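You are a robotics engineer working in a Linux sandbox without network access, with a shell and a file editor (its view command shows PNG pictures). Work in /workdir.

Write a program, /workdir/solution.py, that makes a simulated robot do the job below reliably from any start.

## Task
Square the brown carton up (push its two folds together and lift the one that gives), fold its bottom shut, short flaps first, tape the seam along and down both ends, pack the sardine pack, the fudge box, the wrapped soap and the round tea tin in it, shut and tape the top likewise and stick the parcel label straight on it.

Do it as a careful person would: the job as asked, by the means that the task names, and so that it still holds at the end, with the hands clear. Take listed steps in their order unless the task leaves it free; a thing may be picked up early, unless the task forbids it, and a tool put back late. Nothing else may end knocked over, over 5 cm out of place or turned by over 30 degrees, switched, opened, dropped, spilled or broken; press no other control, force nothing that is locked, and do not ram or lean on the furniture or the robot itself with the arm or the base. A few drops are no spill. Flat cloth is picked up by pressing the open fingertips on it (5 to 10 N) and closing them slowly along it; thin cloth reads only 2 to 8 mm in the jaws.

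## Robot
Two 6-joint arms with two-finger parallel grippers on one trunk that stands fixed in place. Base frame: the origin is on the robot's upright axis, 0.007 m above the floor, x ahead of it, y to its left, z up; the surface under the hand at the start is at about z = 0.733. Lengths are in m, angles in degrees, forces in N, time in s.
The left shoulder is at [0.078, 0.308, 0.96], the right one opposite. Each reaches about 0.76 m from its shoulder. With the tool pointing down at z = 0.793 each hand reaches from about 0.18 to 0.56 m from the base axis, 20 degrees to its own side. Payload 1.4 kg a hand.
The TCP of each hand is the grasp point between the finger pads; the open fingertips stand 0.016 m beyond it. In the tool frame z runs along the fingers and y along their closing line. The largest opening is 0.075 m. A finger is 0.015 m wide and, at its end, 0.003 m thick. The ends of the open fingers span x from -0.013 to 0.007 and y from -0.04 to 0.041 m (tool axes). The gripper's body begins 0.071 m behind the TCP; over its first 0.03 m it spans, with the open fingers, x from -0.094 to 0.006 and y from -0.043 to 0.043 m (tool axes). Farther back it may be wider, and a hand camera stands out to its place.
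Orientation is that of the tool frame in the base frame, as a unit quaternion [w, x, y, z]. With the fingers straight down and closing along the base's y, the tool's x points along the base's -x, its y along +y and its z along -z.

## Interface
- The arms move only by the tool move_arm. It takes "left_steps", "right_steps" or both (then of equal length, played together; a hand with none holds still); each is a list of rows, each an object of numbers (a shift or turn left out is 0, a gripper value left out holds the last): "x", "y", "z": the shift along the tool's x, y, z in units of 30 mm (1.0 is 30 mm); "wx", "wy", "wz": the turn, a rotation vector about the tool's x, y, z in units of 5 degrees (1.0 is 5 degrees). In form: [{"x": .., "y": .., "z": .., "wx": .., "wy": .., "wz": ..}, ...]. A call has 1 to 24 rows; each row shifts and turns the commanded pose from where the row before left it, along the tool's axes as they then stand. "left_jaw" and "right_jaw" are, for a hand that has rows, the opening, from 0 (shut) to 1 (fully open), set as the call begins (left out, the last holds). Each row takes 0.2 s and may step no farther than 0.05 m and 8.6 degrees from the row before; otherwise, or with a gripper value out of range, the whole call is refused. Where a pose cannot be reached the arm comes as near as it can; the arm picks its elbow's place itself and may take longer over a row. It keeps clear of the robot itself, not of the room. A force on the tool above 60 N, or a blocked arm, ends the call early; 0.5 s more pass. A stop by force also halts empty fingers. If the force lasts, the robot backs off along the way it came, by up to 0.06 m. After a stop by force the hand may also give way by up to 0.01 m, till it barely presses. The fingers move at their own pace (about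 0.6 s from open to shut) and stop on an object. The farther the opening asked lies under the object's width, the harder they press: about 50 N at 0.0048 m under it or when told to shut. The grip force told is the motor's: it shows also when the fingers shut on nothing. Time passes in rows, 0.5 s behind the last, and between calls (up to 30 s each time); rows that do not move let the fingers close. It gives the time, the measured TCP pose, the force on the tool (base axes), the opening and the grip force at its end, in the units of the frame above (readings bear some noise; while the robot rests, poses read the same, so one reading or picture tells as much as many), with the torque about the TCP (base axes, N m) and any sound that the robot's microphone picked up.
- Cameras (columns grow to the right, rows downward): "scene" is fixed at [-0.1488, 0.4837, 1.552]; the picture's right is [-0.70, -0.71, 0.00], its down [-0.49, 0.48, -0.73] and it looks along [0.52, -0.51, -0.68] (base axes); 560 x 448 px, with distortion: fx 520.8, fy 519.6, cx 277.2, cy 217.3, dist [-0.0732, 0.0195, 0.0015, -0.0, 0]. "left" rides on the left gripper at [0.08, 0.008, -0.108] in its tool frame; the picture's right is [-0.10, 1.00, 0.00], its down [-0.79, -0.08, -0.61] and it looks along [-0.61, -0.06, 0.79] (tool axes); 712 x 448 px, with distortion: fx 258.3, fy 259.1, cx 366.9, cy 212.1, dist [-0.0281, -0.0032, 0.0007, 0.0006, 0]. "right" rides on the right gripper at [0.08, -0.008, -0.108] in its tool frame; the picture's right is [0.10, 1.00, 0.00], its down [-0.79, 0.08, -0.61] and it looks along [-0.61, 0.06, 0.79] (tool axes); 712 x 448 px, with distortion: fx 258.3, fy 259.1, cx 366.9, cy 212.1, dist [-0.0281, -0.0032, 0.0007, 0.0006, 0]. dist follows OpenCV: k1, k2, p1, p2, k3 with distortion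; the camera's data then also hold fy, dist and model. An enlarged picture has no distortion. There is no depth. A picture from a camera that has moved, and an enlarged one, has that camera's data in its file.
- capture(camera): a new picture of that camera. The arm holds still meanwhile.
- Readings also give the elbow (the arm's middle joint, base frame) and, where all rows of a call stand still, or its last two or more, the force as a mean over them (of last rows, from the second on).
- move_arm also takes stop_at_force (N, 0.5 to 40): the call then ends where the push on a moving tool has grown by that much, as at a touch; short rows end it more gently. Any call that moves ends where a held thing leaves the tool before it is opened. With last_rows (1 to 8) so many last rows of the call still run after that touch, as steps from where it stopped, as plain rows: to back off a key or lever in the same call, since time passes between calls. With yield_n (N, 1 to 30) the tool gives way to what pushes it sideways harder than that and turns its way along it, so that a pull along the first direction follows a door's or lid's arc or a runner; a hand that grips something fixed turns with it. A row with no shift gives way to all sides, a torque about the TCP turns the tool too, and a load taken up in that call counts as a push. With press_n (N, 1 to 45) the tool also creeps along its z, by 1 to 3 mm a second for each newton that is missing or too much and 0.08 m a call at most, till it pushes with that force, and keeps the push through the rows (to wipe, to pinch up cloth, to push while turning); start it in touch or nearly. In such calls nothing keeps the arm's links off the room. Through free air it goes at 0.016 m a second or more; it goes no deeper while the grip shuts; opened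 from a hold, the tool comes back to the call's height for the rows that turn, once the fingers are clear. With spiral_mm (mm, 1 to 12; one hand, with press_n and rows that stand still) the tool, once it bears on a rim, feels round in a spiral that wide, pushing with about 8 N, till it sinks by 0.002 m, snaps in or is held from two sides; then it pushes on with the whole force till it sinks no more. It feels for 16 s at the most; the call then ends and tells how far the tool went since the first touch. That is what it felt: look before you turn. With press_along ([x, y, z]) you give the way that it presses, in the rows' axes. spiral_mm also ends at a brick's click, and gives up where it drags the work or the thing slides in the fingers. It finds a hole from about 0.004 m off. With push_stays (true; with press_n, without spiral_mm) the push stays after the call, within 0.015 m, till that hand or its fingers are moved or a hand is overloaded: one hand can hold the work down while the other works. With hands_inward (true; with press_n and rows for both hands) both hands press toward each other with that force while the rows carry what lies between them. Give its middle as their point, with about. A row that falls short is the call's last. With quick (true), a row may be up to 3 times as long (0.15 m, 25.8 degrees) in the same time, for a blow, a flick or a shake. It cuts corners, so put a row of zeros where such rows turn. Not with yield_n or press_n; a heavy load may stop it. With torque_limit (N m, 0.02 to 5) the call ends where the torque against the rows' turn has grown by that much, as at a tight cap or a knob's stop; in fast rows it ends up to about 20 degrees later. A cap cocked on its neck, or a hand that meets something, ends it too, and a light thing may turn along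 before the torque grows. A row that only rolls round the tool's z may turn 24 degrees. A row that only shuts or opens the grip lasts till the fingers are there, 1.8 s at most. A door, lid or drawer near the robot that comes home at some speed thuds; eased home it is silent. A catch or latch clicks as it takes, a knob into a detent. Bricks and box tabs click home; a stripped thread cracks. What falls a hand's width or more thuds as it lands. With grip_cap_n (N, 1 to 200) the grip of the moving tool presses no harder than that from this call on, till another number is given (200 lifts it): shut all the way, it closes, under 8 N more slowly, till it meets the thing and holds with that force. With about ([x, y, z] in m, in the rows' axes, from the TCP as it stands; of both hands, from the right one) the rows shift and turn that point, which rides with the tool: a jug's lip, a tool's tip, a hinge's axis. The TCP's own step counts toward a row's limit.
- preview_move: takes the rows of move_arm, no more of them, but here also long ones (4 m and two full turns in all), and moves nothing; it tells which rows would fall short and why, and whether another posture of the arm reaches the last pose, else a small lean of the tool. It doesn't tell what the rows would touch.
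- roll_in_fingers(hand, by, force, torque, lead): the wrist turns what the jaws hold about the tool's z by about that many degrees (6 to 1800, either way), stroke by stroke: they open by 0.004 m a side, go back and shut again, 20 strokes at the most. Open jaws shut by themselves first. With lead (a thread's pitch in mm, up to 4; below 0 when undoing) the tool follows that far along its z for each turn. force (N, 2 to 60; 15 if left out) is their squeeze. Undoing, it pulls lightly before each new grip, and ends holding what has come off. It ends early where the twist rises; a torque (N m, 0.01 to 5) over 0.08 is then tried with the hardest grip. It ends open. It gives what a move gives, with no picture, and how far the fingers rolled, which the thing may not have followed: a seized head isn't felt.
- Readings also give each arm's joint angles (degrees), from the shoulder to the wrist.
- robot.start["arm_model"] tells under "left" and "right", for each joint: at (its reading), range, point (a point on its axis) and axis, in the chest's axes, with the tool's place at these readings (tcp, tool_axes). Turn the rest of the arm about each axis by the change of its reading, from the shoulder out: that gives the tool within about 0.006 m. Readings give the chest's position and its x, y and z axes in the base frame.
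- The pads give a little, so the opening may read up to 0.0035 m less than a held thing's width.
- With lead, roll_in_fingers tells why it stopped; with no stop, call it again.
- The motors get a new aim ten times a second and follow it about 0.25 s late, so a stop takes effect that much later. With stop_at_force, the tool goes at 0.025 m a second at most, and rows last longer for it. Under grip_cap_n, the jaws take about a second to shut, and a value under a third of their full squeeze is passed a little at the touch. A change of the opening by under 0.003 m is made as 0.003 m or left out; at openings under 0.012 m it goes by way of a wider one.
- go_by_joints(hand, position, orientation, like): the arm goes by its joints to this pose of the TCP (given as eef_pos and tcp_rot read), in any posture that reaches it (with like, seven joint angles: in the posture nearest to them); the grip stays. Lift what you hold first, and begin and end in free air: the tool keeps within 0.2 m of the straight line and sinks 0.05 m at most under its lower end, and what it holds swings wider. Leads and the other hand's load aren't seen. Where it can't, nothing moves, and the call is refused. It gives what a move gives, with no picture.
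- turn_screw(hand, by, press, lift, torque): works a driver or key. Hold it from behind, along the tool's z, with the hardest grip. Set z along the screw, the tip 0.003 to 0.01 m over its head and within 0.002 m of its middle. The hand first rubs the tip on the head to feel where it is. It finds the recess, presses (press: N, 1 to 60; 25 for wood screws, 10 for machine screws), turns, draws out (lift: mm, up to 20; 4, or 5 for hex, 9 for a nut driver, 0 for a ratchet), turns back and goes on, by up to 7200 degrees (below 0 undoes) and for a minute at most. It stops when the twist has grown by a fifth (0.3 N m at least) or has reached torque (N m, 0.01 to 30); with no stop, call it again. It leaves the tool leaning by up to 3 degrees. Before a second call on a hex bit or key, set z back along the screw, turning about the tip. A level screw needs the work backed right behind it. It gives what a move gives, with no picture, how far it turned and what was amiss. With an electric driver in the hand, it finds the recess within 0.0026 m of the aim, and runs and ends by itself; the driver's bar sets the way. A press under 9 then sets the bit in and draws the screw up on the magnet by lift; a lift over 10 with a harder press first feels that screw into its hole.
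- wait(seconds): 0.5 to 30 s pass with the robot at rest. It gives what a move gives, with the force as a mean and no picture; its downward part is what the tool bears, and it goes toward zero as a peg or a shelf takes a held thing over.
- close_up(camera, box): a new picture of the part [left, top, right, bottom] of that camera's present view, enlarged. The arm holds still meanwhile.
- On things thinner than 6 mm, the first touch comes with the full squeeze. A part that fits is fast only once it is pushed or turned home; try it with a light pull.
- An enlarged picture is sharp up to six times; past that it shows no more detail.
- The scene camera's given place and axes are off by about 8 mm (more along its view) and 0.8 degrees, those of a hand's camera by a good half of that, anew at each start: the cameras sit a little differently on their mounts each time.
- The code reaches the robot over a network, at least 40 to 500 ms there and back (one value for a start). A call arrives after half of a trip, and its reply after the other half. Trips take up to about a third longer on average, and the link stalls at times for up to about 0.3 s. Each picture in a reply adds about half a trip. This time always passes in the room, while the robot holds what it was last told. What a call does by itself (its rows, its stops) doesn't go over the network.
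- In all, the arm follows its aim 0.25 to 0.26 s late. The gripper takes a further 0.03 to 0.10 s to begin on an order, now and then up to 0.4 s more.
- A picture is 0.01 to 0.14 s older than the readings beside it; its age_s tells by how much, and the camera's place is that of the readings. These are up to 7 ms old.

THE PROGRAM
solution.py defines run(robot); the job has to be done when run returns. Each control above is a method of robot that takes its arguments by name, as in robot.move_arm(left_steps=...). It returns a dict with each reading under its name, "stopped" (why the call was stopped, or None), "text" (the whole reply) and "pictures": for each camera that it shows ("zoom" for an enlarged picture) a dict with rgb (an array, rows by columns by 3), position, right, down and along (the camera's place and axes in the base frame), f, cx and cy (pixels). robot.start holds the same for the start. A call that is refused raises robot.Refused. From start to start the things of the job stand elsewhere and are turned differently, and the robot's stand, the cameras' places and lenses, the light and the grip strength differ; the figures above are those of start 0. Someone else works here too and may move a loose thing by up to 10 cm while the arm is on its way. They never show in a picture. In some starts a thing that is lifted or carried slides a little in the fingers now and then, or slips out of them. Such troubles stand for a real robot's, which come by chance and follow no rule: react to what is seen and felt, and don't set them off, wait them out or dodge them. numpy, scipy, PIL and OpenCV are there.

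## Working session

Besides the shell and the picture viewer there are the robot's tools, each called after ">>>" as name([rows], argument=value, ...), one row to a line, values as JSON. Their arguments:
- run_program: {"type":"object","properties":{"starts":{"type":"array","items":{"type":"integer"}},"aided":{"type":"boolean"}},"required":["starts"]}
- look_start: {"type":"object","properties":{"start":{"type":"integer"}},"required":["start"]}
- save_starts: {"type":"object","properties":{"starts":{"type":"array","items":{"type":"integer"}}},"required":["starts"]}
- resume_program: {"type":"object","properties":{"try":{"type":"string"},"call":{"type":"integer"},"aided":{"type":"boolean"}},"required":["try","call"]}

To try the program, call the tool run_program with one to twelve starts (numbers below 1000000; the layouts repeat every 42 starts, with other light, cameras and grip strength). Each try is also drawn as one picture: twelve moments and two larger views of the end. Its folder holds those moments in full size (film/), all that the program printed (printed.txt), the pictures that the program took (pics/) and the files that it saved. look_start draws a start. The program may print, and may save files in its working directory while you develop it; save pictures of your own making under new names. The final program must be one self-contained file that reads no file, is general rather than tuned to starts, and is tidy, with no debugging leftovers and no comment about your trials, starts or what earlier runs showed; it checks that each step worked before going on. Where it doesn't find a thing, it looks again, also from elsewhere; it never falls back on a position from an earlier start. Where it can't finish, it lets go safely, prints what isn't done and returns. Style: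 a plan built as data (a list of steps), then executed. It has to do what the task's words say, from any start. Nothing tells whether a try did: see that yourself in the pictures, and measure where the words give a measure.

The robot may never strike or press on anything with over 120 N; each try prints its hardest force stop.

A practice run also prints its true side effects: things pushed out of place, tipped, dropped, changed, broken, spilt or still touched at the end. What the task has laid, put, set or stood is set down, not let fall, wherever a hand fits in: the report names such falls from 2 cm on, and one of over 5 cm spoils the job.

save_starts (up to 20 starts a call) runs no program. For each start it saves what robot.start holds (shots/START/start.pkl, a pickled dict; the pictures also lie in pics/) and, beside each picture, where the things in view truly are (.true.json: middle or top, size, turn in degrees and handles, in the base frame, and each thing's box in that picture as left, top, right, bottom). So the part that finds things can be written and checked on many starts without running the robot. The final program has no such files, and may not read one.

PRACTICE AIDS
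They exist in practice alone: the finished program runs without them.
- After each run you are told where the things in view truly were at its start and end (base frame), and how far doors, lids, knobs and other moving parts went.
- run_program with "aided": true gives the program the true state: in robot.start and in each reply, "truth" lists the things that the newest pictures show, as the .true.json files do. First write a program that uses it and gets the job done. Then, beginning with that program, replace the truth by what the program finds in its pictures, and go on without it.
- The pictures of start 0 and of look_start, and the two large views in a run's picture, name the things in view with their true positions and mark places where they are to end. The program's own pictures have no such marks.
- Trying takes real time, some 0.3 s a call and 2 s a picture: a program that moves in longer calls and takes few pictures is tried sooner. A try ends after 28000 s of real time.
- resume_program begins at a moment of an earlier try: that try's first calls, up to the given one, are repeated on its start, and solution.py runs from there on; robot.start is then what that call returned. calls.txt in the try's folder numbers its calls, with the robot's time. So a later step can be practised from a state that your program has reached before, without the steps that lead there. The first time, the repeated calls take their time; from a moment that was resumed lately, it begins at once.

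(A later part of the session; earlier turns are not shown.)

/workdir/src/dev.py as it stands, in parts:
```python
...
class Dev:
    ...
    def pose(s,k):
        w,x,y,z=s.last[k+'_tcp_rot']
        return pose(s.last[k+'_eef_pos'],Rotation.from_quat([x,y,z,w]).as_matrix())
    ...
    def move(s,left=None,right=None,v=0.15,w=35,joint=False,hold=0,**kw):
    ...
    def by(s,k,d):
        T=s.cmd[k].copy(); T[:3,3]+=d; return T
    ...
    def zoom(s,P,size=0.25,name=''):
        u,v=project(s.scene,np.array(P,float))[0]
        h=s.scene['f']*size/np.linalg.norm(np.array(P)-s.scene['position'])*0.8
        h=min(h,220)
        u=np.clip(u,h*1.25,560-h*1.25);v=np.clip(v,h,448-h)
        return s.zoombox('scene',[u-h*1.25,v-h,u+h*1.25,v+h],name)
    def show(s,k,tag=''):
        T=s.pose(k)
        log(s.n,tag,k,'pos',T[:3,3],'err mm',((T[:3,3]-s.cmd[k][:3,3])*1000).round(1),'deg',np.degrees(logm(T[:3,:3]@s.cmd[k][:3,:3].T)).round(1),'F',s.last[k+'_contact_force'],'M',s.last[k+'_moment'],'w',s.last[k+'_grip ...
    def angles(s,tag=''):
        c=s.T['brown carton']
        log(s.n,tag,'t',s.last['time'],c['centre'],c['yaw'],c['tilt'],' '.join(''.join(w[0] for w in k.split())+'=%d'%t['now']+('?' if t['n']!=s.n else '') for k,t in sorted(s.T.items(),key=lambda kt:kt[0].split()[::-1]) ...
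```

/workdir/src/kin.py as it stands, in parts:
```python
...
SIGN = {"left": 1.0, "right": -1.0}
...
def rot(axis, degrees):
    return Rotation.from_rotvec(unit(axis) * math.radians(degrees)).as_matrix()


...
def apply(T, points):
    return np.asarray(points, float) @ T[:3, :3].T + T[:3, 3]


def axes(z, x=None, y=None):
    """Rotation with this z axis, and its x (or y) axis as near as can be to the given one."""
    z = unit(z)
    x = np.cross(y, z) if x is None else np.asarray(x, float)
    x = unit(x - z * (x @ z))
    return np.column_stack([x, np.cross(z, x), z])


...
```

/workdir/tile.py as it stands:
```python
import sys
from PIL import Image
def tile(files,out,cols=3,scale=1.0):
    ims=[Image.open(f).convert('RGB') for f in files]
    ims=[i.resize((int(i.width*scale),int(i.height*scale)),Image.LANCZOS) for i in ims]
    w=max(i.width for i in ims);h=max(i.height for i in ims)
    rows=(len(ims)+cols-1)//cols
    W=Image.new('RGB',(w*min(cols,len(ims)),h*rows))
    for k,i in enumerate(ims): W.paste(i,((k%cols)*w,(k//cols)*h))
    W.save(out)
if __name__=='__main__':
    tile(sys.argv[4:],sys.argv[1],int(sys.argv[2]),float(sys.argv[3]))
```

>>> run_program(starts=[4], aided=true)

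```text
start 4: the program ran to its end; ended at 48 s after 26 calls; force stops 0; side effects: none; picture: runs/004_start4/film.png
truly, at the start (base frame, m): brown carton middle [0.371, -0.158, 0.751], turned -95.0 degrees; sardine pack middle [0.264, 0.197, 0.763], turned -78.0 degrees; brown carton inside top [0.327, -0.154, 0.838], turned -95.0 degrees; fudge box middle [0.458, 0.225, 0.767], turned 163.0 degrees; wrapped soap middle [0.337, 0.0, 0.763], turned 1.0 degrees; round tea tin middle [0.233, 0.04, 0.77], turned -100.0 degrees; parcel label middle [0.519, 0.09, 0.825], turned -95.0 degrees; brown carton left bottom flap middle [0.285, -0.115, 0.758], turned to 0.0 degrees (shut 90.0, open 0.0); brown carton front bottom flap middle [0.278, -0.149, 0.751], turned to 0.0 degrees (shut 90.0, open 0.0); brown carton left wall middle [0.374, -0.123, 0.758], turned to 2.0 degrees (shut 90.0, open 0.0); brown carton back bottom flap middle [0.262, -0.318, 0.761], turned to 0.0 degrees (shut 90.0, open 0.0); brown carton left top flap middle [0.464, -0.131, 0.758], turned to 0.0 degrees (shut 90.0, open 0.0); brown carton front top flap middle [0.464, -0.166, 0.751], turned to 0.0 degrees (shut 90.0, open 0.0); brown carton back wall middle [0.355, -0.327, 0.761], turned to 178.0 degrees (shut 90.0, open 0.0); brown carton right bottom flap middle [0.263, -0.354, 0.754], turned to -0.0 degrees (shut 90.0, open 0.0); brown carton right wall middle [0.352, -0.362, 0.754], turned to 2.0 degrees (shut 90.0, open 0.0)
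truly, at the end (base frame, m): brown carton middle [0.371, -0.158, 0.751], turned -95.0 degrees; sardine pack middle [0.264, 0.197, 0.763], turned -78.0 degrees; brown carton inside top [0.327, -0.154, 0.838], turned -95.0 degrees; fudge box middle [0.458, 0.225, 0.767], turned 163.0 degrees; wrapped soap middle [0.337, 0.0, 0.763], turned 1.0 degrees; round tea tin middle [0.233, 0.04, 0.77], turned -100.0 degrees; parcel label middle [0.519, 0.09, 0.825], turned -95.0 degrees; blue tape gun middle [0.348, -0.614, 0.778], turned 5.0 degrees; brown carton right top flap middle [0.442, -0.37, 0.754], turned to -0.0 degrees (shut 90.0, open 0.0); brown carton back top flap middle [0.449, -0.336, 0.761], turned to 0.0 degrees (shut 90.0, open 0.0); brown carton right wall middle [0.352, -0.362, 0.754], turned to 2.0 degrees (shut 90.0, open 0.0); brown carton back wall middle [0.355, -0.327, 0.761], turned to 178.0 degrees (shut 90.0, open 0.0); brown carton right bottom flap middle [0.263, -0.354, 0.754], turned to -0.0 degrees (shut 90.0, open 0.0); brown carton back bottom flap middle [0.262, -0.318, 0.761], turned to 0.0 degrees (shut 90.0, open 0.0); letter scale middle [0.688, -0.694, 0.766], turned -103.0 degrees; carton leaflet middle [0.745, -0.278, 0.882], turned -95.0 degrees
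truly, parts that move: brown carton left bottom flap turns from 90 (shut) to 0 (open) degrees: 0 at the start, 0 to 0 on the way, 0 at the end; brown carton front bottom flap turns from 90 (shut) to 0 (open) degrees: 0 at the start, 0 to 0 on the way, 0 at the end; brown carton left wall turns from 90 (shut) to 0 (open) degrees: 2 at the start, 2 to 2 on the way, 2 at the end; brown carton back bottom flap turns from 90 (shut) to 0 (open) degrees: 0 at the start, 0 to 0 on the way, 0 at the end; brown carton left top flap turns from 90 (shut) to 0 (open) degrees: 0 at the start, 0 to 0 on the way, 0 at the end; brown carton front top flap turns from 90 (shut) to 0 (open) degrees: 0 at the start, 0 to 0 on the way, 0 at the end; brown carton back wall turns from 90 (shut) to 0 (open) degrees: 178 at the start, 178 to 178 on the way, 178 at the end; brown carton right bottom flap turns from 90 (shut) to 0 (open) degrees: -0 at the start, -0 to -0 on the way, -0 at the end
```

```bash
cd /workdir && cat > L.sh <<'E'
#!/bin/bash
# show log of the last run and tile its shots: L.sh cols scale pattern
R=$(ls -d /workdir/runs/* | sort -V | tail -1); echo $R; cat $R/log.txt 2>/dev/null | cut -c1-${W:-260}; tail -5 $R/printed.txt 2>/dev/null| cut -c1-300
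F=$(ls $R/s[0-9]*${3}*.png 2>/dev/null | sort -V)
[ -n "$F" ] && python3 /workdir/tile.py /workdir/v/a.png ${1:-3} ${2:-1} $F && echo $F | sed "s#$R/##g"
E
chmod +x L.sh; ./L.sh 3 0.9 _right; python3 tile.py v/b.png 3 1 runs/004*/s*zscene*.png
```

```text
/workdir/runs/004_start4
(np.float64(0.0003154898871632885), 0.06163388964103339) [ 0.0186 -0.0077  0.0435 -0.0848  0.0378  0.0235]
(np.float64(0.00021777134843023566), 0.14679639935864516) [ 0.0028 -0.0276  0.0418 -0.0261 -0.0945  0.1146]
1  right pos [ 0.3603 -0.419   0.9292] err mm [0.3 1.  9.2] deg [-0.5 -0.6 -3.1] F [1.3, -0.1, 3.1] M [0.02, 0.11, -0.03] w 0.075 0.0
2  right pos [ 0.3611 -0.4212  0.9283] err mm [ 1.1 -1.2  8.3] deg [-0.6 -0.8 -0.9] F [0.6, -0.8, 2.8] M [0.01, 0.08, -0.04] w 0.075 0.1
3  right pos [ 0.3597 -0.597   0.9335] err mm [-0.3  3.   3.5] deg [-1.  -0.2  2.6] F [-7.5, 10.4, -3.5] M [-0.08, 0.0, 0.04] w 0.075 0.0
5  right pos [ 0.3592 -0.6008  0.9355] err mm [-0.8 -0.8  5.5] deg [-1.3 -0.5 -2.5] F [-10.1, 9.1, -4.0] M [-0.08, 0.02, -0.08] w 0.075 0.2
7  right pos [ 0.3563 -0.6015  0.9224] err mm [-3.7 -1.5 -7.6] deg [ 0.7  1.7 -2.4] F [10.2, -9.4, 1.7] M [0.0, 0.09, -0.06] w 0.075 0.2
9  right pos [ 0.3558 -0.6005  0.9214] err mm [-4.2 -0.5 -8.6] deg [ 0.8  1.9 -2.2] F [8.3, -8.0, 2.3] M [0.03, 0.06, -0.04] w 0.075 0.1
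11  right pos [ 0.4998 -0.4699  0.8885] err mm [-0.2  0.1  8.5] deg [0.6 0.3 2.4] F [3.3, -1.3, 2.7] M [0.09, 0.13, 0.08] w 0.075 0.0
13  right pos [ 0.2505 -0.5278  0.8653] err mm [ 0.5 -7.8 -4.7] deg [-1.1  1.2  1.3] F [4.0, -6.2, -0.5] M [-0.13, 0.01, 0.04] w 0.075 0.0
15  right pos [ 0.3941 -0.6835  0.9073] err mm [-5.9 -3.5  7.3] deg [-0.8 -0.2 -2.6] F [-9.0, 9.1, -3.2] M [-0.11, 0.0, -0.09] w 0.075 0.0
(array([-0.2409,  0.3738,  0.9437, -1.3175, -0.6866, -0.7012]), 12.511758258345099)
17  right pos [ 0.4417 -0.5253  0.9349] err mm [  3.7  -1.3 -15.1] deg [0.2 4.8 1.7] F [5.3, -2.1, -3.9] M [0.02, 0.16, 0.09] w 0.075 0.1
(array([-0.4163,  0.3183,  1.0929, -1.4112, -0.5112,  0.8696]), 7.144520265215004)
22  right pos [ 0.4399 -0.5258  0.9382] err mm [  1.9  -1.8 -11.8] deg [-0.9  3.7 -0.4] F [5.0, 0.3, -5.2] M [0.04, 0.15, -0.06] w 0.075 0.0
(array([-0.228 ,  0.6662,  0.9206, -1.5868, -0.6995, -2.272 ]), -12.177898965629927)
s004_right.png s006_right.png s008_right.png s010_right.png s012_right.png s014_right.png s016_right.png
```

View /workdir/v/a.png

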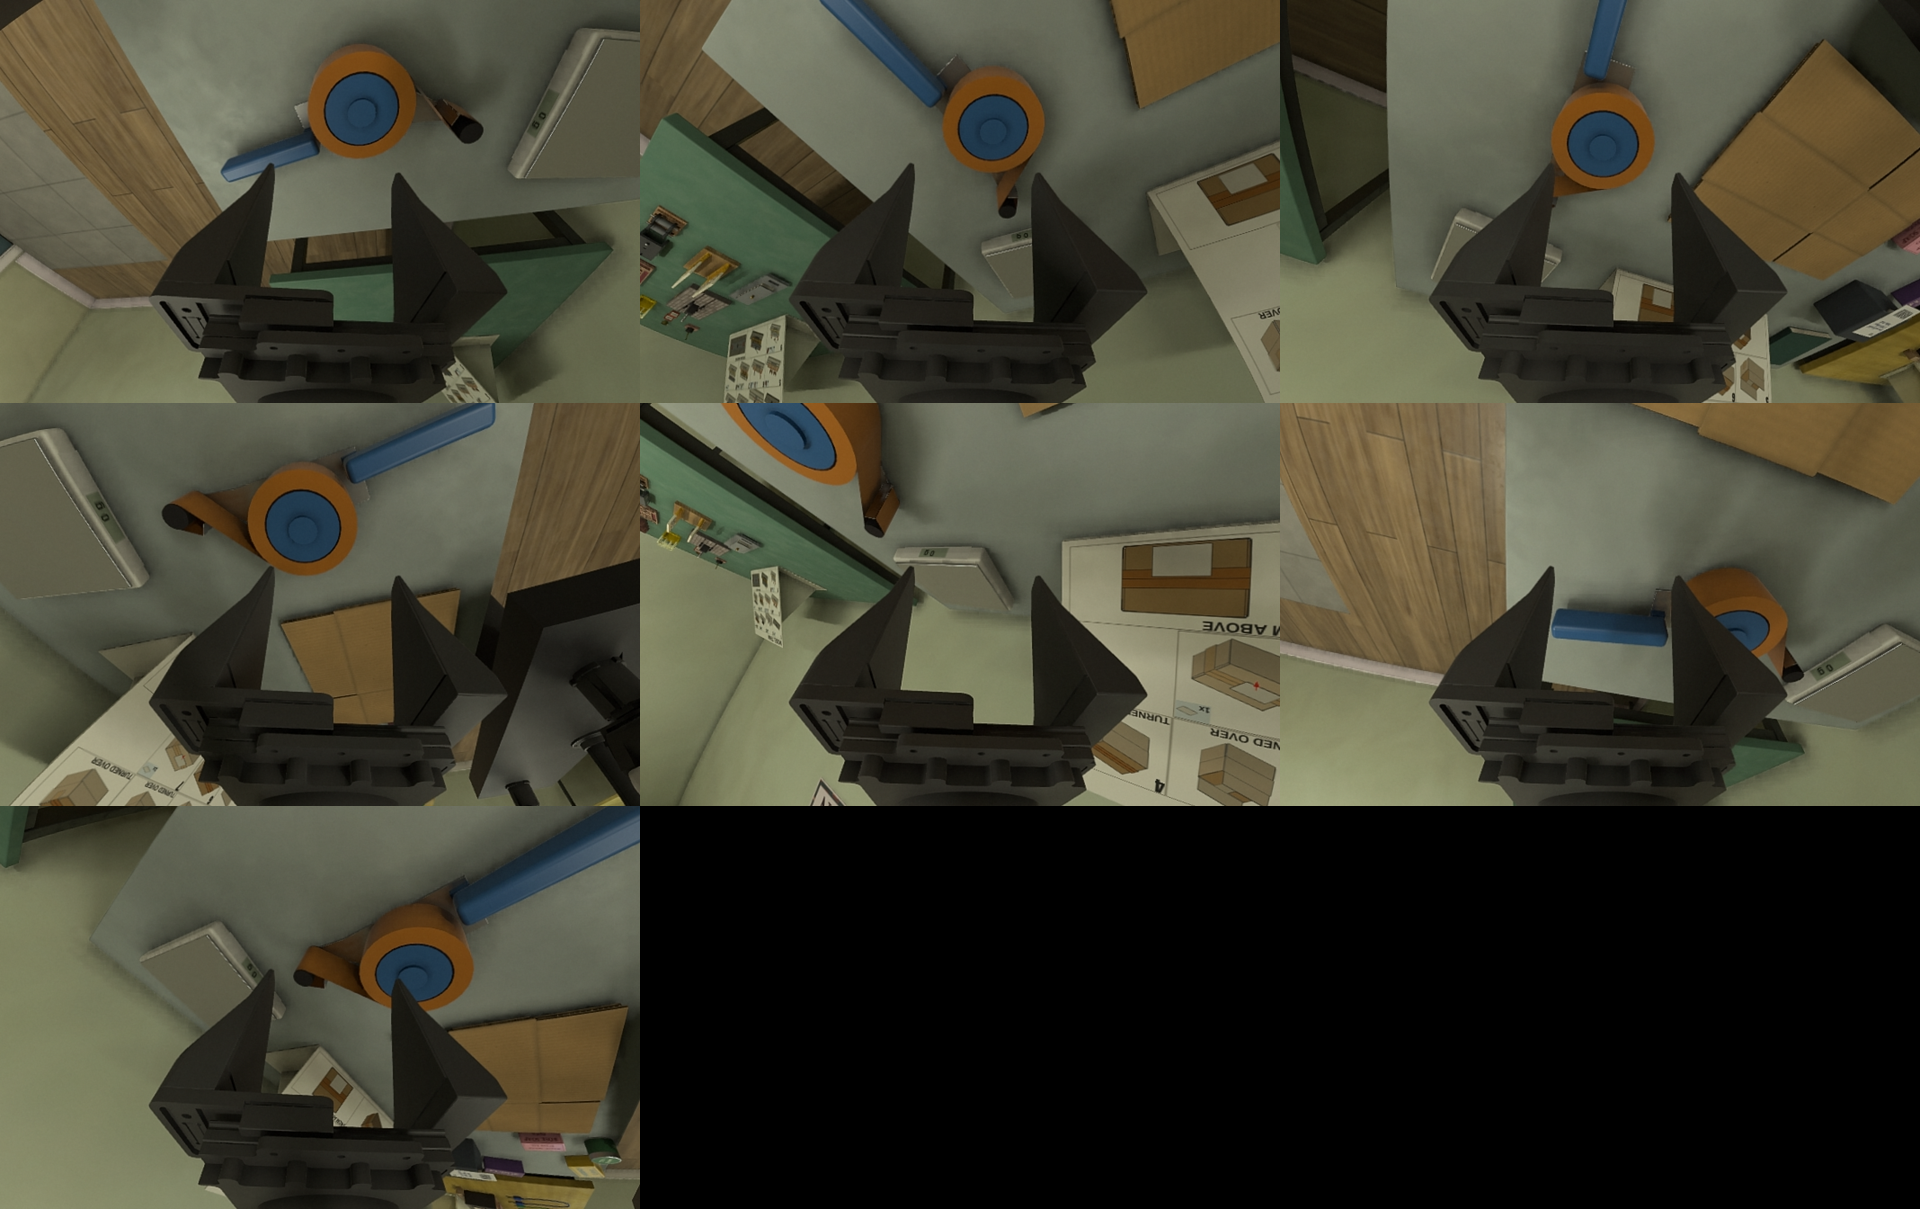

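View /workdir/v/b.png

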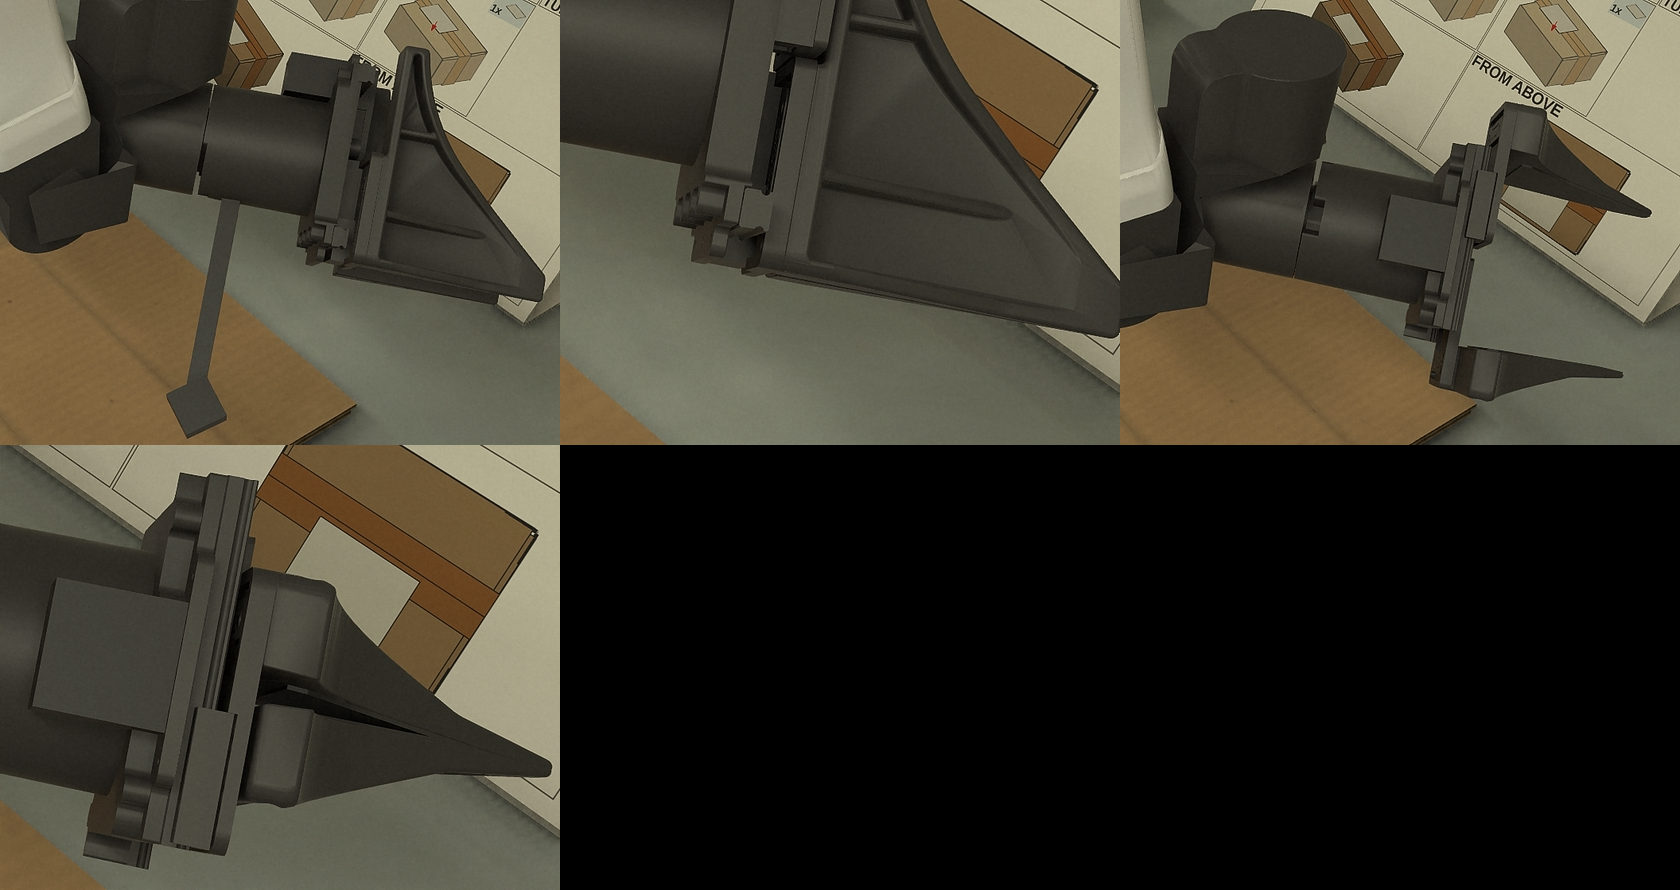

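```bash
cd /workdir && cat >> src/dev.py <<'E'
    def settle(s,k,T,n=3,tol=0.002):
        """correct the command till the reading is at T"""
        for i in range(n):
            M=s.pose(k); e=T[:3,3]-M[:3,3]
            if np.linalg.norm(e)<tol: break
            C=s.cmd[k].copy(); C[:3,3]+=e; C[:3,:3]=T[:3,:3]@M[:3,:3].T@C[:3,:3]
            s.move(**{k:C})
def tip(p,R,o=(-0.003,0,0.016)):
    return pose(np.asarray(p)-R@np.array(o),R)
E
cat > solution.py <<'E'
import sys; sys.path.insert(0,'/workdir/src')
from dev import *
def run(robot):
    d=Dev(robot)
    c=d.T['brown carton']; zt=c['foot_top_z'][0]
    C=pose([*c['centre'][:2],zt],rot(Z,c['yaw']+90))   # x ahead, y left
    d.C=C
    def hand(k,y,z,tilt):
        return C@tip([0,y,z],rot(X,-SIGN[k]*tilt)@axes(-Z,-X))
    d.move(left=hand('left',0.145,0.10,35),right=hand('right',-0.315,0.10,45),left_jaw=0,right_jaw=0)
    d.move(left=hand('left',0.14,0.02,35),right=hand('right',-0.31,0.02,45))
    for z in (0.01,0.0,-0.005,-0.01,-0.015,-0.02,-0.03,-0.01):
        d.move(left=hand('left',0.14,z,35),right=hand('right',-0.31,z,45),hold=2); d.show('left',z); d.show('right',z)
    d.zoom(apply(C,[0,-0.08,0.05]),0.28)
    d.move(left=hand('left',0.115,-0.005,35),right=hand('right',-0.28,-0.003,45),v=0.04); d.show('left'); d.show('right')
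    d.zoom(apply(C,[0,-0.08,0.05]),0.28); d.angles()
    for a in (10,20,40,60,80,95):
        t=math.radians(a); r=0.155
        d.move(left=hand('left',0.12,-0.005,35+max(0,a-60)*0.3),right=hand('right',-0.12-r*math.cos(t),r*math.sin(t),45+a*0.2),v=0.06); d.show('left'); d.show('right'); d.angles()
        if a in (20,60,95): d.zoom(apply(C,[0,-0.08,0.05]),0.28)
    d.move(right=d.by('right',C[:3,:3]@[0,-0.09,-0.02]),v=0.06); d.zoom(apply(C,[0,-0.08,0.05]),0.28); d.angles()
E
```

```text
(no output)
```

>>> run_program(starts=[9], aided=true)

```text
start 9: the program ran to its end; ended at 29 s after 24 calls; force stops 0; side effects: gift label is still touched; gift carton right is still touched; gift carton right top is still touched; picture: runs/005_start9/film.png
truly, at the start (base frame, m): brown carton middle [0.442, -0.023, 0.742], turned -98.0 degrees; sardine pack middle [0.343, 0.222, 0.754], turned -174.0 degrees; brown carton inside top [0.398, -0.016, 0.829], turned -98.0 degrees; fudge box middle [0.32, 0.341, 0.76], turned 26.0 degrees; wrapped soap middle [0.438, 0.256, 0.755], turned -89.0 degrees; round tea tin middle [0.519, 0.308, 0.76], turned -158.0 degrees; parcel label middle [0.58, 0.167, 0.815], turned -56.0 degrees; brown carton front bottom flap middle [0.349, -0.01, 0.742], turned to 0.0 degrees (shut 90.0, open 0.0); brown carton left bottom flap middle [0.358, 0.025, 0.749], turned to 0.0 degrees (shut 90.0, open 0.0); brown carton back bottom flap middle [0.325, -0.178, 0.752], turned to 0.0 degrees (shut 90.0, open 0.0); brown carton right bottom flap middle [0.324, -0.213, 0.745], turned to -0.0 degrees (shut 90.0, open 0.0); brown carton left wall middle [0.447, 0.012, 0.749], turned to 2.0 degrees (shut 90.0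, open 0.0); brown carton back wall middle [0.418, -0.191, 0.752], turned to 178.0 degrees (shut 90.0, open 0.0); brown carton right wall middle [0.413, -0.226, 0.745], turned to 2.0 degrees (shut 90.0, open 0.0); label feeder middle [0.601, 0.181, 0.778], turned -56.0 degrees; brown carton front top flap middle [0.535, -0.036, 0.742], turned to 0.0 degrees (shut 90.0, open 0.0)
truly, at the end (base frame, m): brown carton middle [0.437, 0.027, 0.789], turned -103.0 degrees; sardine pack middle [0.343, 0.222, 0.754], turned -174.0 degrees; brown carton inside top [0.4, 0.07, 0.868], turned -103.0 degrees; fudge box middle [0.32, 0.341, 0.76], turned 26.0 degrees; wrapped soap middle [0.438, 0.256, 0.755], turned -89.0 degrees; round tea tin middle [0.519, 0.308, 0.76], turned -158.0 degrees; parcel label middle [0.58, 0.167, 0.815], turned -56.0 degrees; brown carton left wall middle [0.445, 0.061, 0.781], turned to 2.0 degrees (shut 90.0, open 0.0); brown carton right wall middle [0.394, -0.156, 0.87], turned to 2.0 degrees (shut 90.0, open 0.0); brown carton right top flap middle [0.481, -0.176, 0.872], turned to 1.2 degrees (shut 90.0, open 0.0); brown carton left top flap middle [0.533, 0.041, 0.782], turned to 0.6 degrees (shut 90.0, open 0.0); brown carton back wall middle [0.402, -0.122, 0.863], turned to 178.0 degrees (shut 90.0, open 0.0); brown carton left bottom flap middle [0.357, 0.082, 0.781], turned to 0.0 degrees (shut 90.0, open 0.0); brown carton back top flap middle [0.493, -0.142, 0.865], turned to -0.9 degrees (shut 90.0, open 0.0); brown carton front top flap middle [0.528, 0.006, 0.789], turned to -0.4 degrees (shut 90.0, open 0.0); brown carton front bottom flap middle [0.346, 0.048, 0.788], turned to 0.2 degrees (shut 90.0, open 0.0)
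truly, parts that move: brown carton front bottom flap turns from 90 (shut) to 0 (open) degrees: 0 at the start, 0 to 0.2 on the way, 0.2 at the end; brown carton left bottom flap turns from 90 (shut) to 0 (open) degrees: 0 at the start, 0 to 0 on the way, 0 at the end; brown carton back bottom flap turns from 90 (shut) to 0 (open) degrees: 0 at the start, 0 to 0 on the way, 0 at the end; brown carton right bottom flap turns from 90 (shut) to 0 (open) degrees: -0 at the start, -0 to -0 on the way, -0 at the end; brown carton left wall turns from 90 (shut) to 0 (open) degrees: 2 at the start, 2 to 2 on the way, 2 at the end; brown carton back wall turns from 90 (shut) to 0 (open) degrees: 178 at the start, 178 to 178 on the way, 178 at the end; brown carton right wall turns from 90 (shut) to 0 (open) degrees: 2 at the start, 2 to 2 on the way, 2 at the end; brown carton front top flap turns from 90 (shut) to 0 (open) degrees: 0 at the start, -0.4 to 0 on the way, -0.4 at the end
```

```bash
cd /workdir && ./L.sh 3 0.8
```

```text
/workdir/runs/005_start9
3 0.01 left pos [0.4605 0.1259 0.7955] err mm [ 0.7  0.8 32.4] deg [-0.   0.1 -0.1] F [-2.9, 1.9, 11.6] M [0.31, -0.46, 0.19] w 0.0 41.5
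3 0.01 right pos [ 0.3979 -0.3471  0.7689] err mm [ 3.6 -6.3  7.6] deg [-1.4 -0.5 -0.1] F [0.2, -1.5, 3.1] M [-0.08, 0.13, 0.0] w 0.0 42.0
4 0.0 left pos [0.4604 0.125  0.7956] err mm [ 0.6 -0.1 42.5] deg [-1.2  0.4  0.1] F [-6.7, 3.5, 14.3] M [0.46, -0.69, 0.31] w 0.0 41.8
4 0.0 right pos [ 0.3961 -0.3462  0.7575] err mm [ 1.8 -5.4  6.2] deg [-1.2 -0.  -0.1] F [-0.9, -0.5, 3.1] M [-0.08, 0.14, 0.07] w 0.0 41.7
5 -0.005 left pos [0.4604 0.1247 0.7955] err mm [ 0.6 -0.4 47.4] deg [-1.5  0.5  0.2] F [-5.9, 4.2, 15.9] M [0.47, -0.77, 0.33] w 0.0 41.7
5 -0.005 right pos [ 0.3961 -0.3462  0.7532] err mm [ 1.8 -5.4  6.9] deg [-1.2 -0.1 -0.2] F [-1.3, -0.7, 3.2] M [-0.07, 0.13, 0.01] w 0.0 41.7
6 -0.01 left pos [0.4603 0.1242 0.7957] err mm [ 0.5 -0.9 52.6] deg [-2.3  0.8  0.4] F [-7.9, 4.3, 18.5] M [0.49, -0.94, 0.42] w 0.0 41.8
6 -0.01 right pos [ 0.3963 -0.346   0.7509] err mm [ 2.  -5.2  9.6] deg [-1.2 -0.1 -0.2] F [-2.0, -1.8, 5.3] M [-0.08, 0.12, 0.01] w 0.0 42.4
7 -0.015 left pos [0.4603 0.1239 0.7956] err mm [ 0.5 -1.2 57.5] deg [-2.8  0.9  0.4] F [-9.9, 5.2, 20.2] M [0.54, -1.06, 0.47] w 0.0 41.4
7 -0.015 right pos [ 0.3965 -0.3461  0.7504] err mm [ 2.2 -5.3 14.1] deg [-1.2 -0.3 -0.1] F [-2.0, -0.8, 6.9] M [-0.04, 0.13, -0.02] w 0.0 41.8
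8 -0.02 left pos [0.4605 0.1236 0.7954] err mm [ 0.7 -1.5 62.3] deg [-3.5  1.1  0.6] F [-10.4, 6.2, 22.8] M [0.65, -1.17, 0.49] w 0.0 40.9
8 -0.02 right pos [ 0.3965 -0.3465  0.75  ] err mm [ 2.2 -5.7 18.7] deg [-0.3 -0.3 -0.7] F [-6.2, 0.1, 9.2] M [-0.09, -0.08, 0.02] w 0.0 41.4
9 -0.03 left pos [0.4605 0.1226 0.7956] err mm [ 0.7 -2.5 72.5] deg [-4.5  1.4  0.8] F [-12.9, 6.8, 25.1] M [0.76, -1.4, 0.58] w 0.0 42.4
9 -0.03 right pos [ 0.3969 -0.3467  0.7489] err mm [ 2.6 -5.9 27.6] deg [ 0.8 -0.3 -1.4] F [-6.7, -1.7, 13.4] M [-0.1, -0.16, 0.02] w 0.0 41.7
10 -0.01 left pos [0.4608 0.1226 0.7971] err mm [ 1.  -2.5 54. ] deg [-4.6  1.5  0.9] F [-6.1, 4.9, 18.6] M [0.64, -1.29, 0.44] w 0.0 41.5
10 -0.01 right pos [ 0.3966 -0.3463  0.7506] err mm [ 2.3 -5.5  9.3] deg [ 0.9 -0.  -1.4] F [2.1, -5.6, 3.4] M [-0.06, -0.11, 0.0] w 0.0 41.7
12  left pos [0.4614 0.1175 0.7974] err mm [ 5.1 17.1 49.3] deg [-2.3  2.2  2.8] F [0.0, 10.5, 17.7] M [0.42, -1.06, 0.65] w 0.0 41.6
12  right pos [ 0.4013 -0.3327  0.7518] err mm [  2.8 -21.6   3.5] deg [-2.2 -0.6 -0.9] F [3.2, -12.1, 3.3] M [-0.02, 0.07, 0.11] w 0.0 41.3
13  t 16.1 [0.442, -0.023, 0.742] -98.0 0 bbf=0? fbf=0? lbf=0 rbf=0 btf=0 ftf=0? ltf=0 rtf=0 bw=178 lw=2 rw=2
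14  left pos [0.4615 0.1175 0.7972] err mm [ 4.5 12.2 49.1] deg [-2.2  2.2  3. ] F [-0.1, 8.4, 18.4] M [0.55, -1.01, 0.64] w 0.0 41.0
14  right pos [ 0.4002 -0.3118  0.7635] err mm [  0.7  -7.6 -14.3] deg [-2.3 -0.3  0.8] F [5.3, -4.8, -4.9] M [-0.2, -0.13, 0.1] w 0.0 41.4
14  t 17.6 [0.443, -0.012, 0.745] -98.0 1 bbf=0? fbf=0? lbf=0 rbf=0 btf=0 ftf=0? ltf=0 rtf=0 bw=178 lw=2 rw=2
15  left pos [0.4615 0.1174 0.7972] err mm [ 4.5 12.1 49.1] deg [-2.2  2.3  3. ] F [-1.0, 9.4, 17.4] M [0.56, -1.01, 0.67] w 0.0 41.4
15  right pos [ 0.4011 -0.3062  0.7888] err mm [  0.7  -8.6 -14.7] deg [-2.2 -0.3  0.5] F [4.7, -5.5, -4.1] M [-0.18, -0.11, 0.09] w 0.0 41.9
15  t 18.9 [0.443, -0.008, 0.752] -98.0 5 bbf=0? fbf=0? lbf=0 rbf=0 btf=0 ftf=0? ltf=0 rtf=0 bw=178 lw=2 rw=2
17  left pos [0.4616 0.1173 0.7972] err mm [ 4.6 12.  49.1] deg [-2.2  2.2  2.9] F [0.5, 8.6, 16.6] M [0.38, -1.0, 0.63] w 0.0 41.6
17  right pos [ 0.4023 -0.2854  0.8317] err mm [ -1.7 -13.8 -17.6] deg [-3.4  0.   0.7] F [3.8, -7.2, -3.0] M [-0.22, -0.16, 0.1] w 0.0 41.0
17  t 20.8 [0.445, 0.008, 0.765] -98.0 11 bbf=0? fbf=0 lbf=0 rbf=0 btf=0? ftf=0 ltf=0 rtf=0 bw=178 lw=2 rw=2
18  left pos [0.4617 0.1172 0.7971] err mm [ 4.7 11.9 49. ] deg [-2.1  2.2  2.9] F [-0.6, 8.2, 18.4] M [0.59, -1.05, 0.65] w 0.0 41.2
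18  right pos [ 0.407  -0.2401  0.8707] err mm [ -2.7  -8.7 -12.2] deg [-2.1  1.2  0.3] F [7.9, -5.8, -2.7] M [-0.16, 0.02, 0.03] w 0.0 41.6
18  t 22.5 [0.439, 0.024, 0.783] -102.0 20 bbf=0? fbf=0? lbf=0 rbf=0 btf=0 ftf=0 ltf=0 rtf=0 bw=178 lw=2 rw=2
20  left pos [0.4631 0.1105 0.7986] err mm [ 5.9  3.9 51.5] deg [-1.3  1.   1.8] F [-7.5, 5.4, 17.6] M [0.59, -0.84, 0.64] w 0.0 42.0
20  right pos [ 0.4193 -0.1954  0.8936] err mm [  2.7 -13.5  -6.8] deg [-1.5  0.7 -1. ] F [5.1, -8.1, 0.0] M [-0.05, -0.15, -0.33] w 0.0 41.2
20  t 24.5 [0.439, 0.031, 0.798] -103.0 28 bbf=0? fbf=0? lbf=0 rbf=0 btf=0 ftf=0 ltf=0 rtf=0 bw=178 lw=2 rw=2
21  left pos [0.4641 0.1075 0.8018] err mm [ 6.8 -0.1 55.6] deg [-2.8  0.7  1.6] F [-6.6, 5.6, 18.0] M [0.82, -1.12, 0.84] w 0.0 41.8
21  right pos [ 0.422  -0.1608  0.9141] err mm [ -0.2 -18.5  12.7] deg [ 2.   1.  -1.4] F [0.3, -15.3, 5.7] M [0.06, -0.29, -0.27] w 0.0 41.4
21  t 25.9 [0.44, 0.035, 0.805] -103.0 32 bbf=0? fbf=0? lbf=0 rbf=0 btf=0 ftf=0 ltf=0 rtf=0 bw=178 lw=2 rw=2
24  t 28.4 [0.437, 0.027, 0.789] -103.0 23 bbf=0? fbf=0 lbf=0 rbf=0? btf=0 ftf=0 ltf=0 rtf=1 bw=178 lw=2 rw=2
s011_zscene.png s013_zscene.png s016_zscene.png s019_zscene.png s022_zscene.png s024_zscene.png
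```

View /workdir/v/a.png

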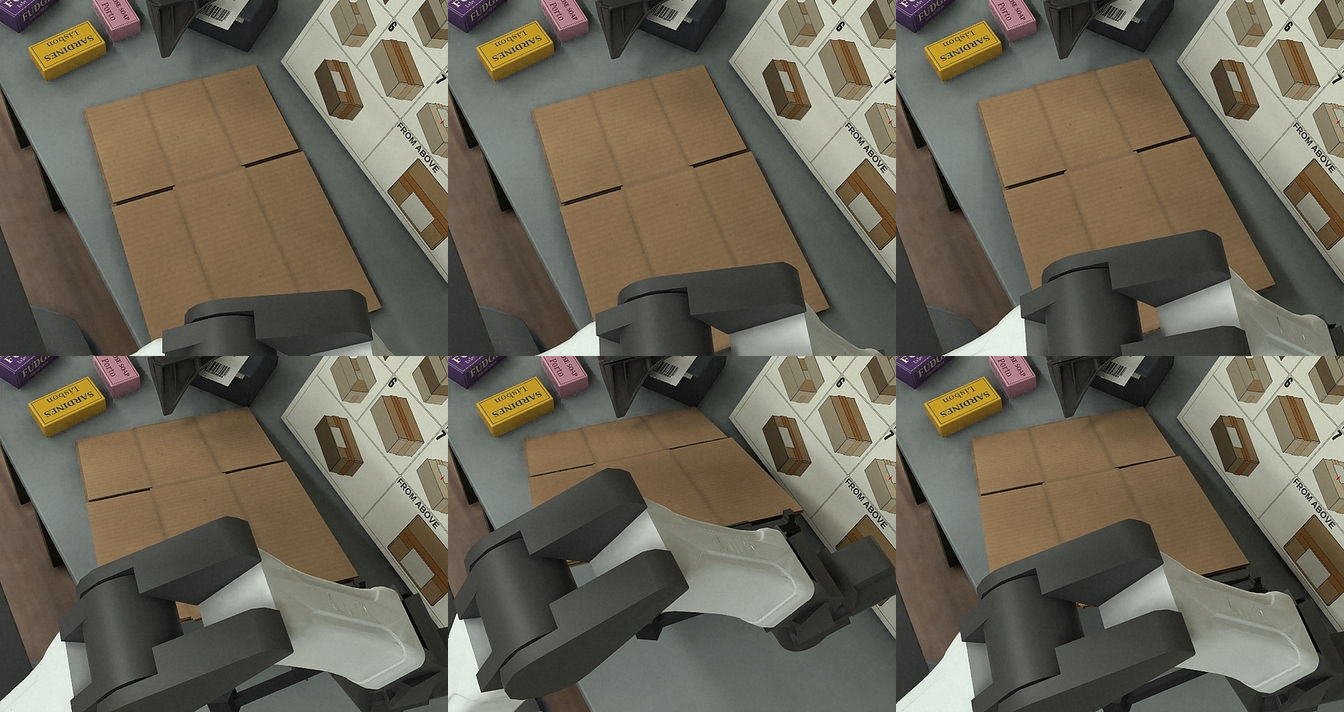

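```bash
cd /workdir && cat > solution.py <<'E'
import sys; sys.path.insert(0,'/workdir/src')
from dev import *
def run(robot):
    d=Dev(robot)
    c=d.T['brown carton']; zt=d.zt=c['foot_top_z'][0]
    C=pose([*c['centre'][:2],zt],rot(Z,c['yaw']+90))   # x ahead, y left
    def hand(k,y,z,tilt):
        return C@tip([0,y,z],rot(X,-SIGN[k]*tilt)@axes(-Z,-X))
    d.move(left=hand('left',0.04,0.10,10),right=hand('right',-0.22,0.10,10),left_jaw=0,right_jaw=0)
    d.move(left=hand('left',0.04,-0.008,10),right=hand('right',-0.22,-0.008,10),v=0.08); d.show('left'); d.show('right'); d.angles()
    C=pose([0.42,-0.11,zt],rot(Z,-5))
    d.move(left=hand('left',0.04,-0.008,10),right=hand('right',-0.22,-0.008,10),v=0.08); d.show('left'); d.show('right'); d.angles()
    d.move(left=hand('left',0.04,0.05,10),right=hand('right',-0.22,0.05,10),v=0.08); d.angles()
    c=d.T['brown carton']
    d.C=C=pose([*c['centre'][:2],zt],rot(Z,c['yaw']+90))
    d.move(left=hand('left',0.145,0.05,35),right=hand('right',-0.315,0.05,45))
    d.move(left=hand('left',0.14,-0.01,35),right=hand('right',-0.31,-0.008,45),hold=2); d.show('left'); d.show('right')
    for e in (0.005,0.015,0.025):
        d.move(left=hand('left',0.12-e,-0.01,35),right=hand('right',-0.29+e,-0.003,45),v=0.04); d.show('left'); d.show('right'); d.angles()
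    d.zoom(apply(C,[0,-0.0,0.05]),0.28); d.angles()
    for a in (10,20,40,60,80,95):
        t=math.radians(a); r=0.145
        d.move(left=hand('left',0.11,-0.01,35+max(0,a-60)*0.3),right=hand('right',-0.12-r*math.cos(t),r*math.sin(t),45+a*0.3),v=0.06); d.show('left'); d.show('right'); d.angles()
        if a in (20,60,95): d.zoom(apply(C,[0,-0.0,0.05]),0.28)
    d.move(right=d.by('right',C[:3,:3]@[0,-0.09,-0.02]),v=0.06); d.zoom(apply(C,[0,-0.0,0.05]),0.28); d.angles()
E
```

```text
(no output)
```

>>> run_program(starts=[9], aided=true)

```text
start 9: the program ran to its end; ended at 28 s after 21 calls; force stops 0; side effects: gift label is still touched; gift carton right is still touched; gift carton right top is still touched; picture: runs/006_start9/film.png
truly, at the start (base frame, m): brown carton middle [0.442, -0.023, 0.742], turned -98.0 degrees; sardine pack middle [0.343, 0.222, 0.754], turned -174.0 degrees; brown carton inside top [0.398, -0.016, 0.829], turned -98.0 degrees; fudge box middle [0.32, 0.341, 0.76], turned 26.0 degrees; wrapped soap middle [0.438, 0.256, 0.755], turned -89.0 degrees; round tea tin middle [0.519, 0.308, 0.76], turned -158.0 degrees; parcel label middle [0.58, 0.167, 0.815], turned -56.0 degrees; brown carton front bottom flap middle [0.349, -0.01, 0.742], turned to 0.0 degrees (shut 90.0, open 0.0); brown carton left bottom flap middle [0.358, 0.025, 0.749], turned to 0.0 degrees (shut 90.0, open 0.0); brown carton back bottom flap middle [0.325, -0.178, 0.752], turned to 0.0 degrees (shut 90.0, open 0.0); brown carton right bottom flap middle [0.324, -0.213, 0.745], turned to -0.0 degrees (shut 90.0, open 0.0); brown carton left wall middle [0.447, 0.012, 0.749], turned to 2.0 degrees (shut 90.0, open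 0.0); brown carton back wall middle [0.418, -0.191, 0.752], turned to 178.0 degrees (shut 90.0, open 0.0); brown carton right wall middle [0.413, -0.226, 0.745], turned to 2.0 degrees (shut 90.0, open 0.0); label feeder middle [0.601, 0.181, 0.778], turned -56.0 degrees; brown carton front top flap middle [0.535, -0.036, 0.742], turned to 0.0 degrees (shut 90.0, open 0.0)
truly, at the end (base frame, m): brown carton middle [0.455, -0.089, 0.792], turned -97.0 degrees; sardine pack middle [0.343, 0.222, 0.754], turned -174.0 degrees; brown carton inside top [0.414, -0.048, 0.871], turned -97.0 degrees; fudge box middle [0.32, 0.341, 0.76], turned 26.0 degrees; wrapped soap middle [0.438, 0.256, 0.755], turned -89.0 degrees; round tea tin middle [0.519, 0.308, 0.76], turned -158.0 degrees; parcel label middle [0.58, 0.167, 0.816], turned -56.0 degrees; brown carton right wall middle [0.433, -0.273, 0.881], turned to 2.0 degrees (shut 90.0, open 0.0); brown carton back wall middle [0.437, -0.239, 0.872], turned to 178.0 degrees (shut 90.0, open 0.0); brown carton right bottom flap middle [0.344, -0.263, 0.88], turned to -0.0 degrees (shut 90.0, open 0.0); brown carton left wall middle [0.459, -0.055, 0.784], turned to 2.0 degrees (shut 90.0, open 0.0); brown carton back bottom flap middle [0.344, -0.228, 0.871], turned to 0.0 degrees (shut 90.0, open 0.0); brown carton right top flap middle [0.522, -0.283, 0.882], turned to 0.2 degrees (shut 90.0, open 0.0); brown carton left bottom flap middle [0.369, -0.045, 0.783], turned to 0.0 degrees (shut 90.0, open 0.0); brown carton back top flap middle [0.53, -0.249, 0.873], turned to 0.0 degrees (shut 90.0, open 0.0); brown carton left top flap middle [0.548, -0.065, 0.785], turned to 0.0 degrees (shut 90.0, open 0.0)
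truly, parts that move: brown carton front bottom flap turns from 90 (shut) to 0 (open) degrees: 0 at the start, 0 to 0 on the way, 0 at the end; brown carton left bottom flap turns from 90 (shut) to 0 (open) degrees: 0 at the start, 0 to 0 on the way, 0 at the end; brown carton back bottom flap turns from 90 (shut) to 0 (open) degrees: 0 at the start, 0 to 0 on the way, 0 at the end; brown carton right bottom flap turns from 90 (shut) to 0 (open) degrees: -0 at the start, -0 to -0 on the way, -0 at the end; brown carton left wall turns from 90 (shut) to 0 (open) degrees: 2 at the start, 2 to 2.1 on the way, 2 at the end; brown carton back wall turns from 90 (shut) to 0 (open) degrees: 178 at the start, 177.9 to 178 on the way, 178 at the end; brown carton right wall turns from 90 (shut) to 0 (open) degrees: 2 at the start, 2 to 2.1 on the way, 2 at the end; brown carton front top flap turns from 90 (shut) to 0 (open) degrees: 0 at the start, 0 to 0 on the way, 0 at the end
```

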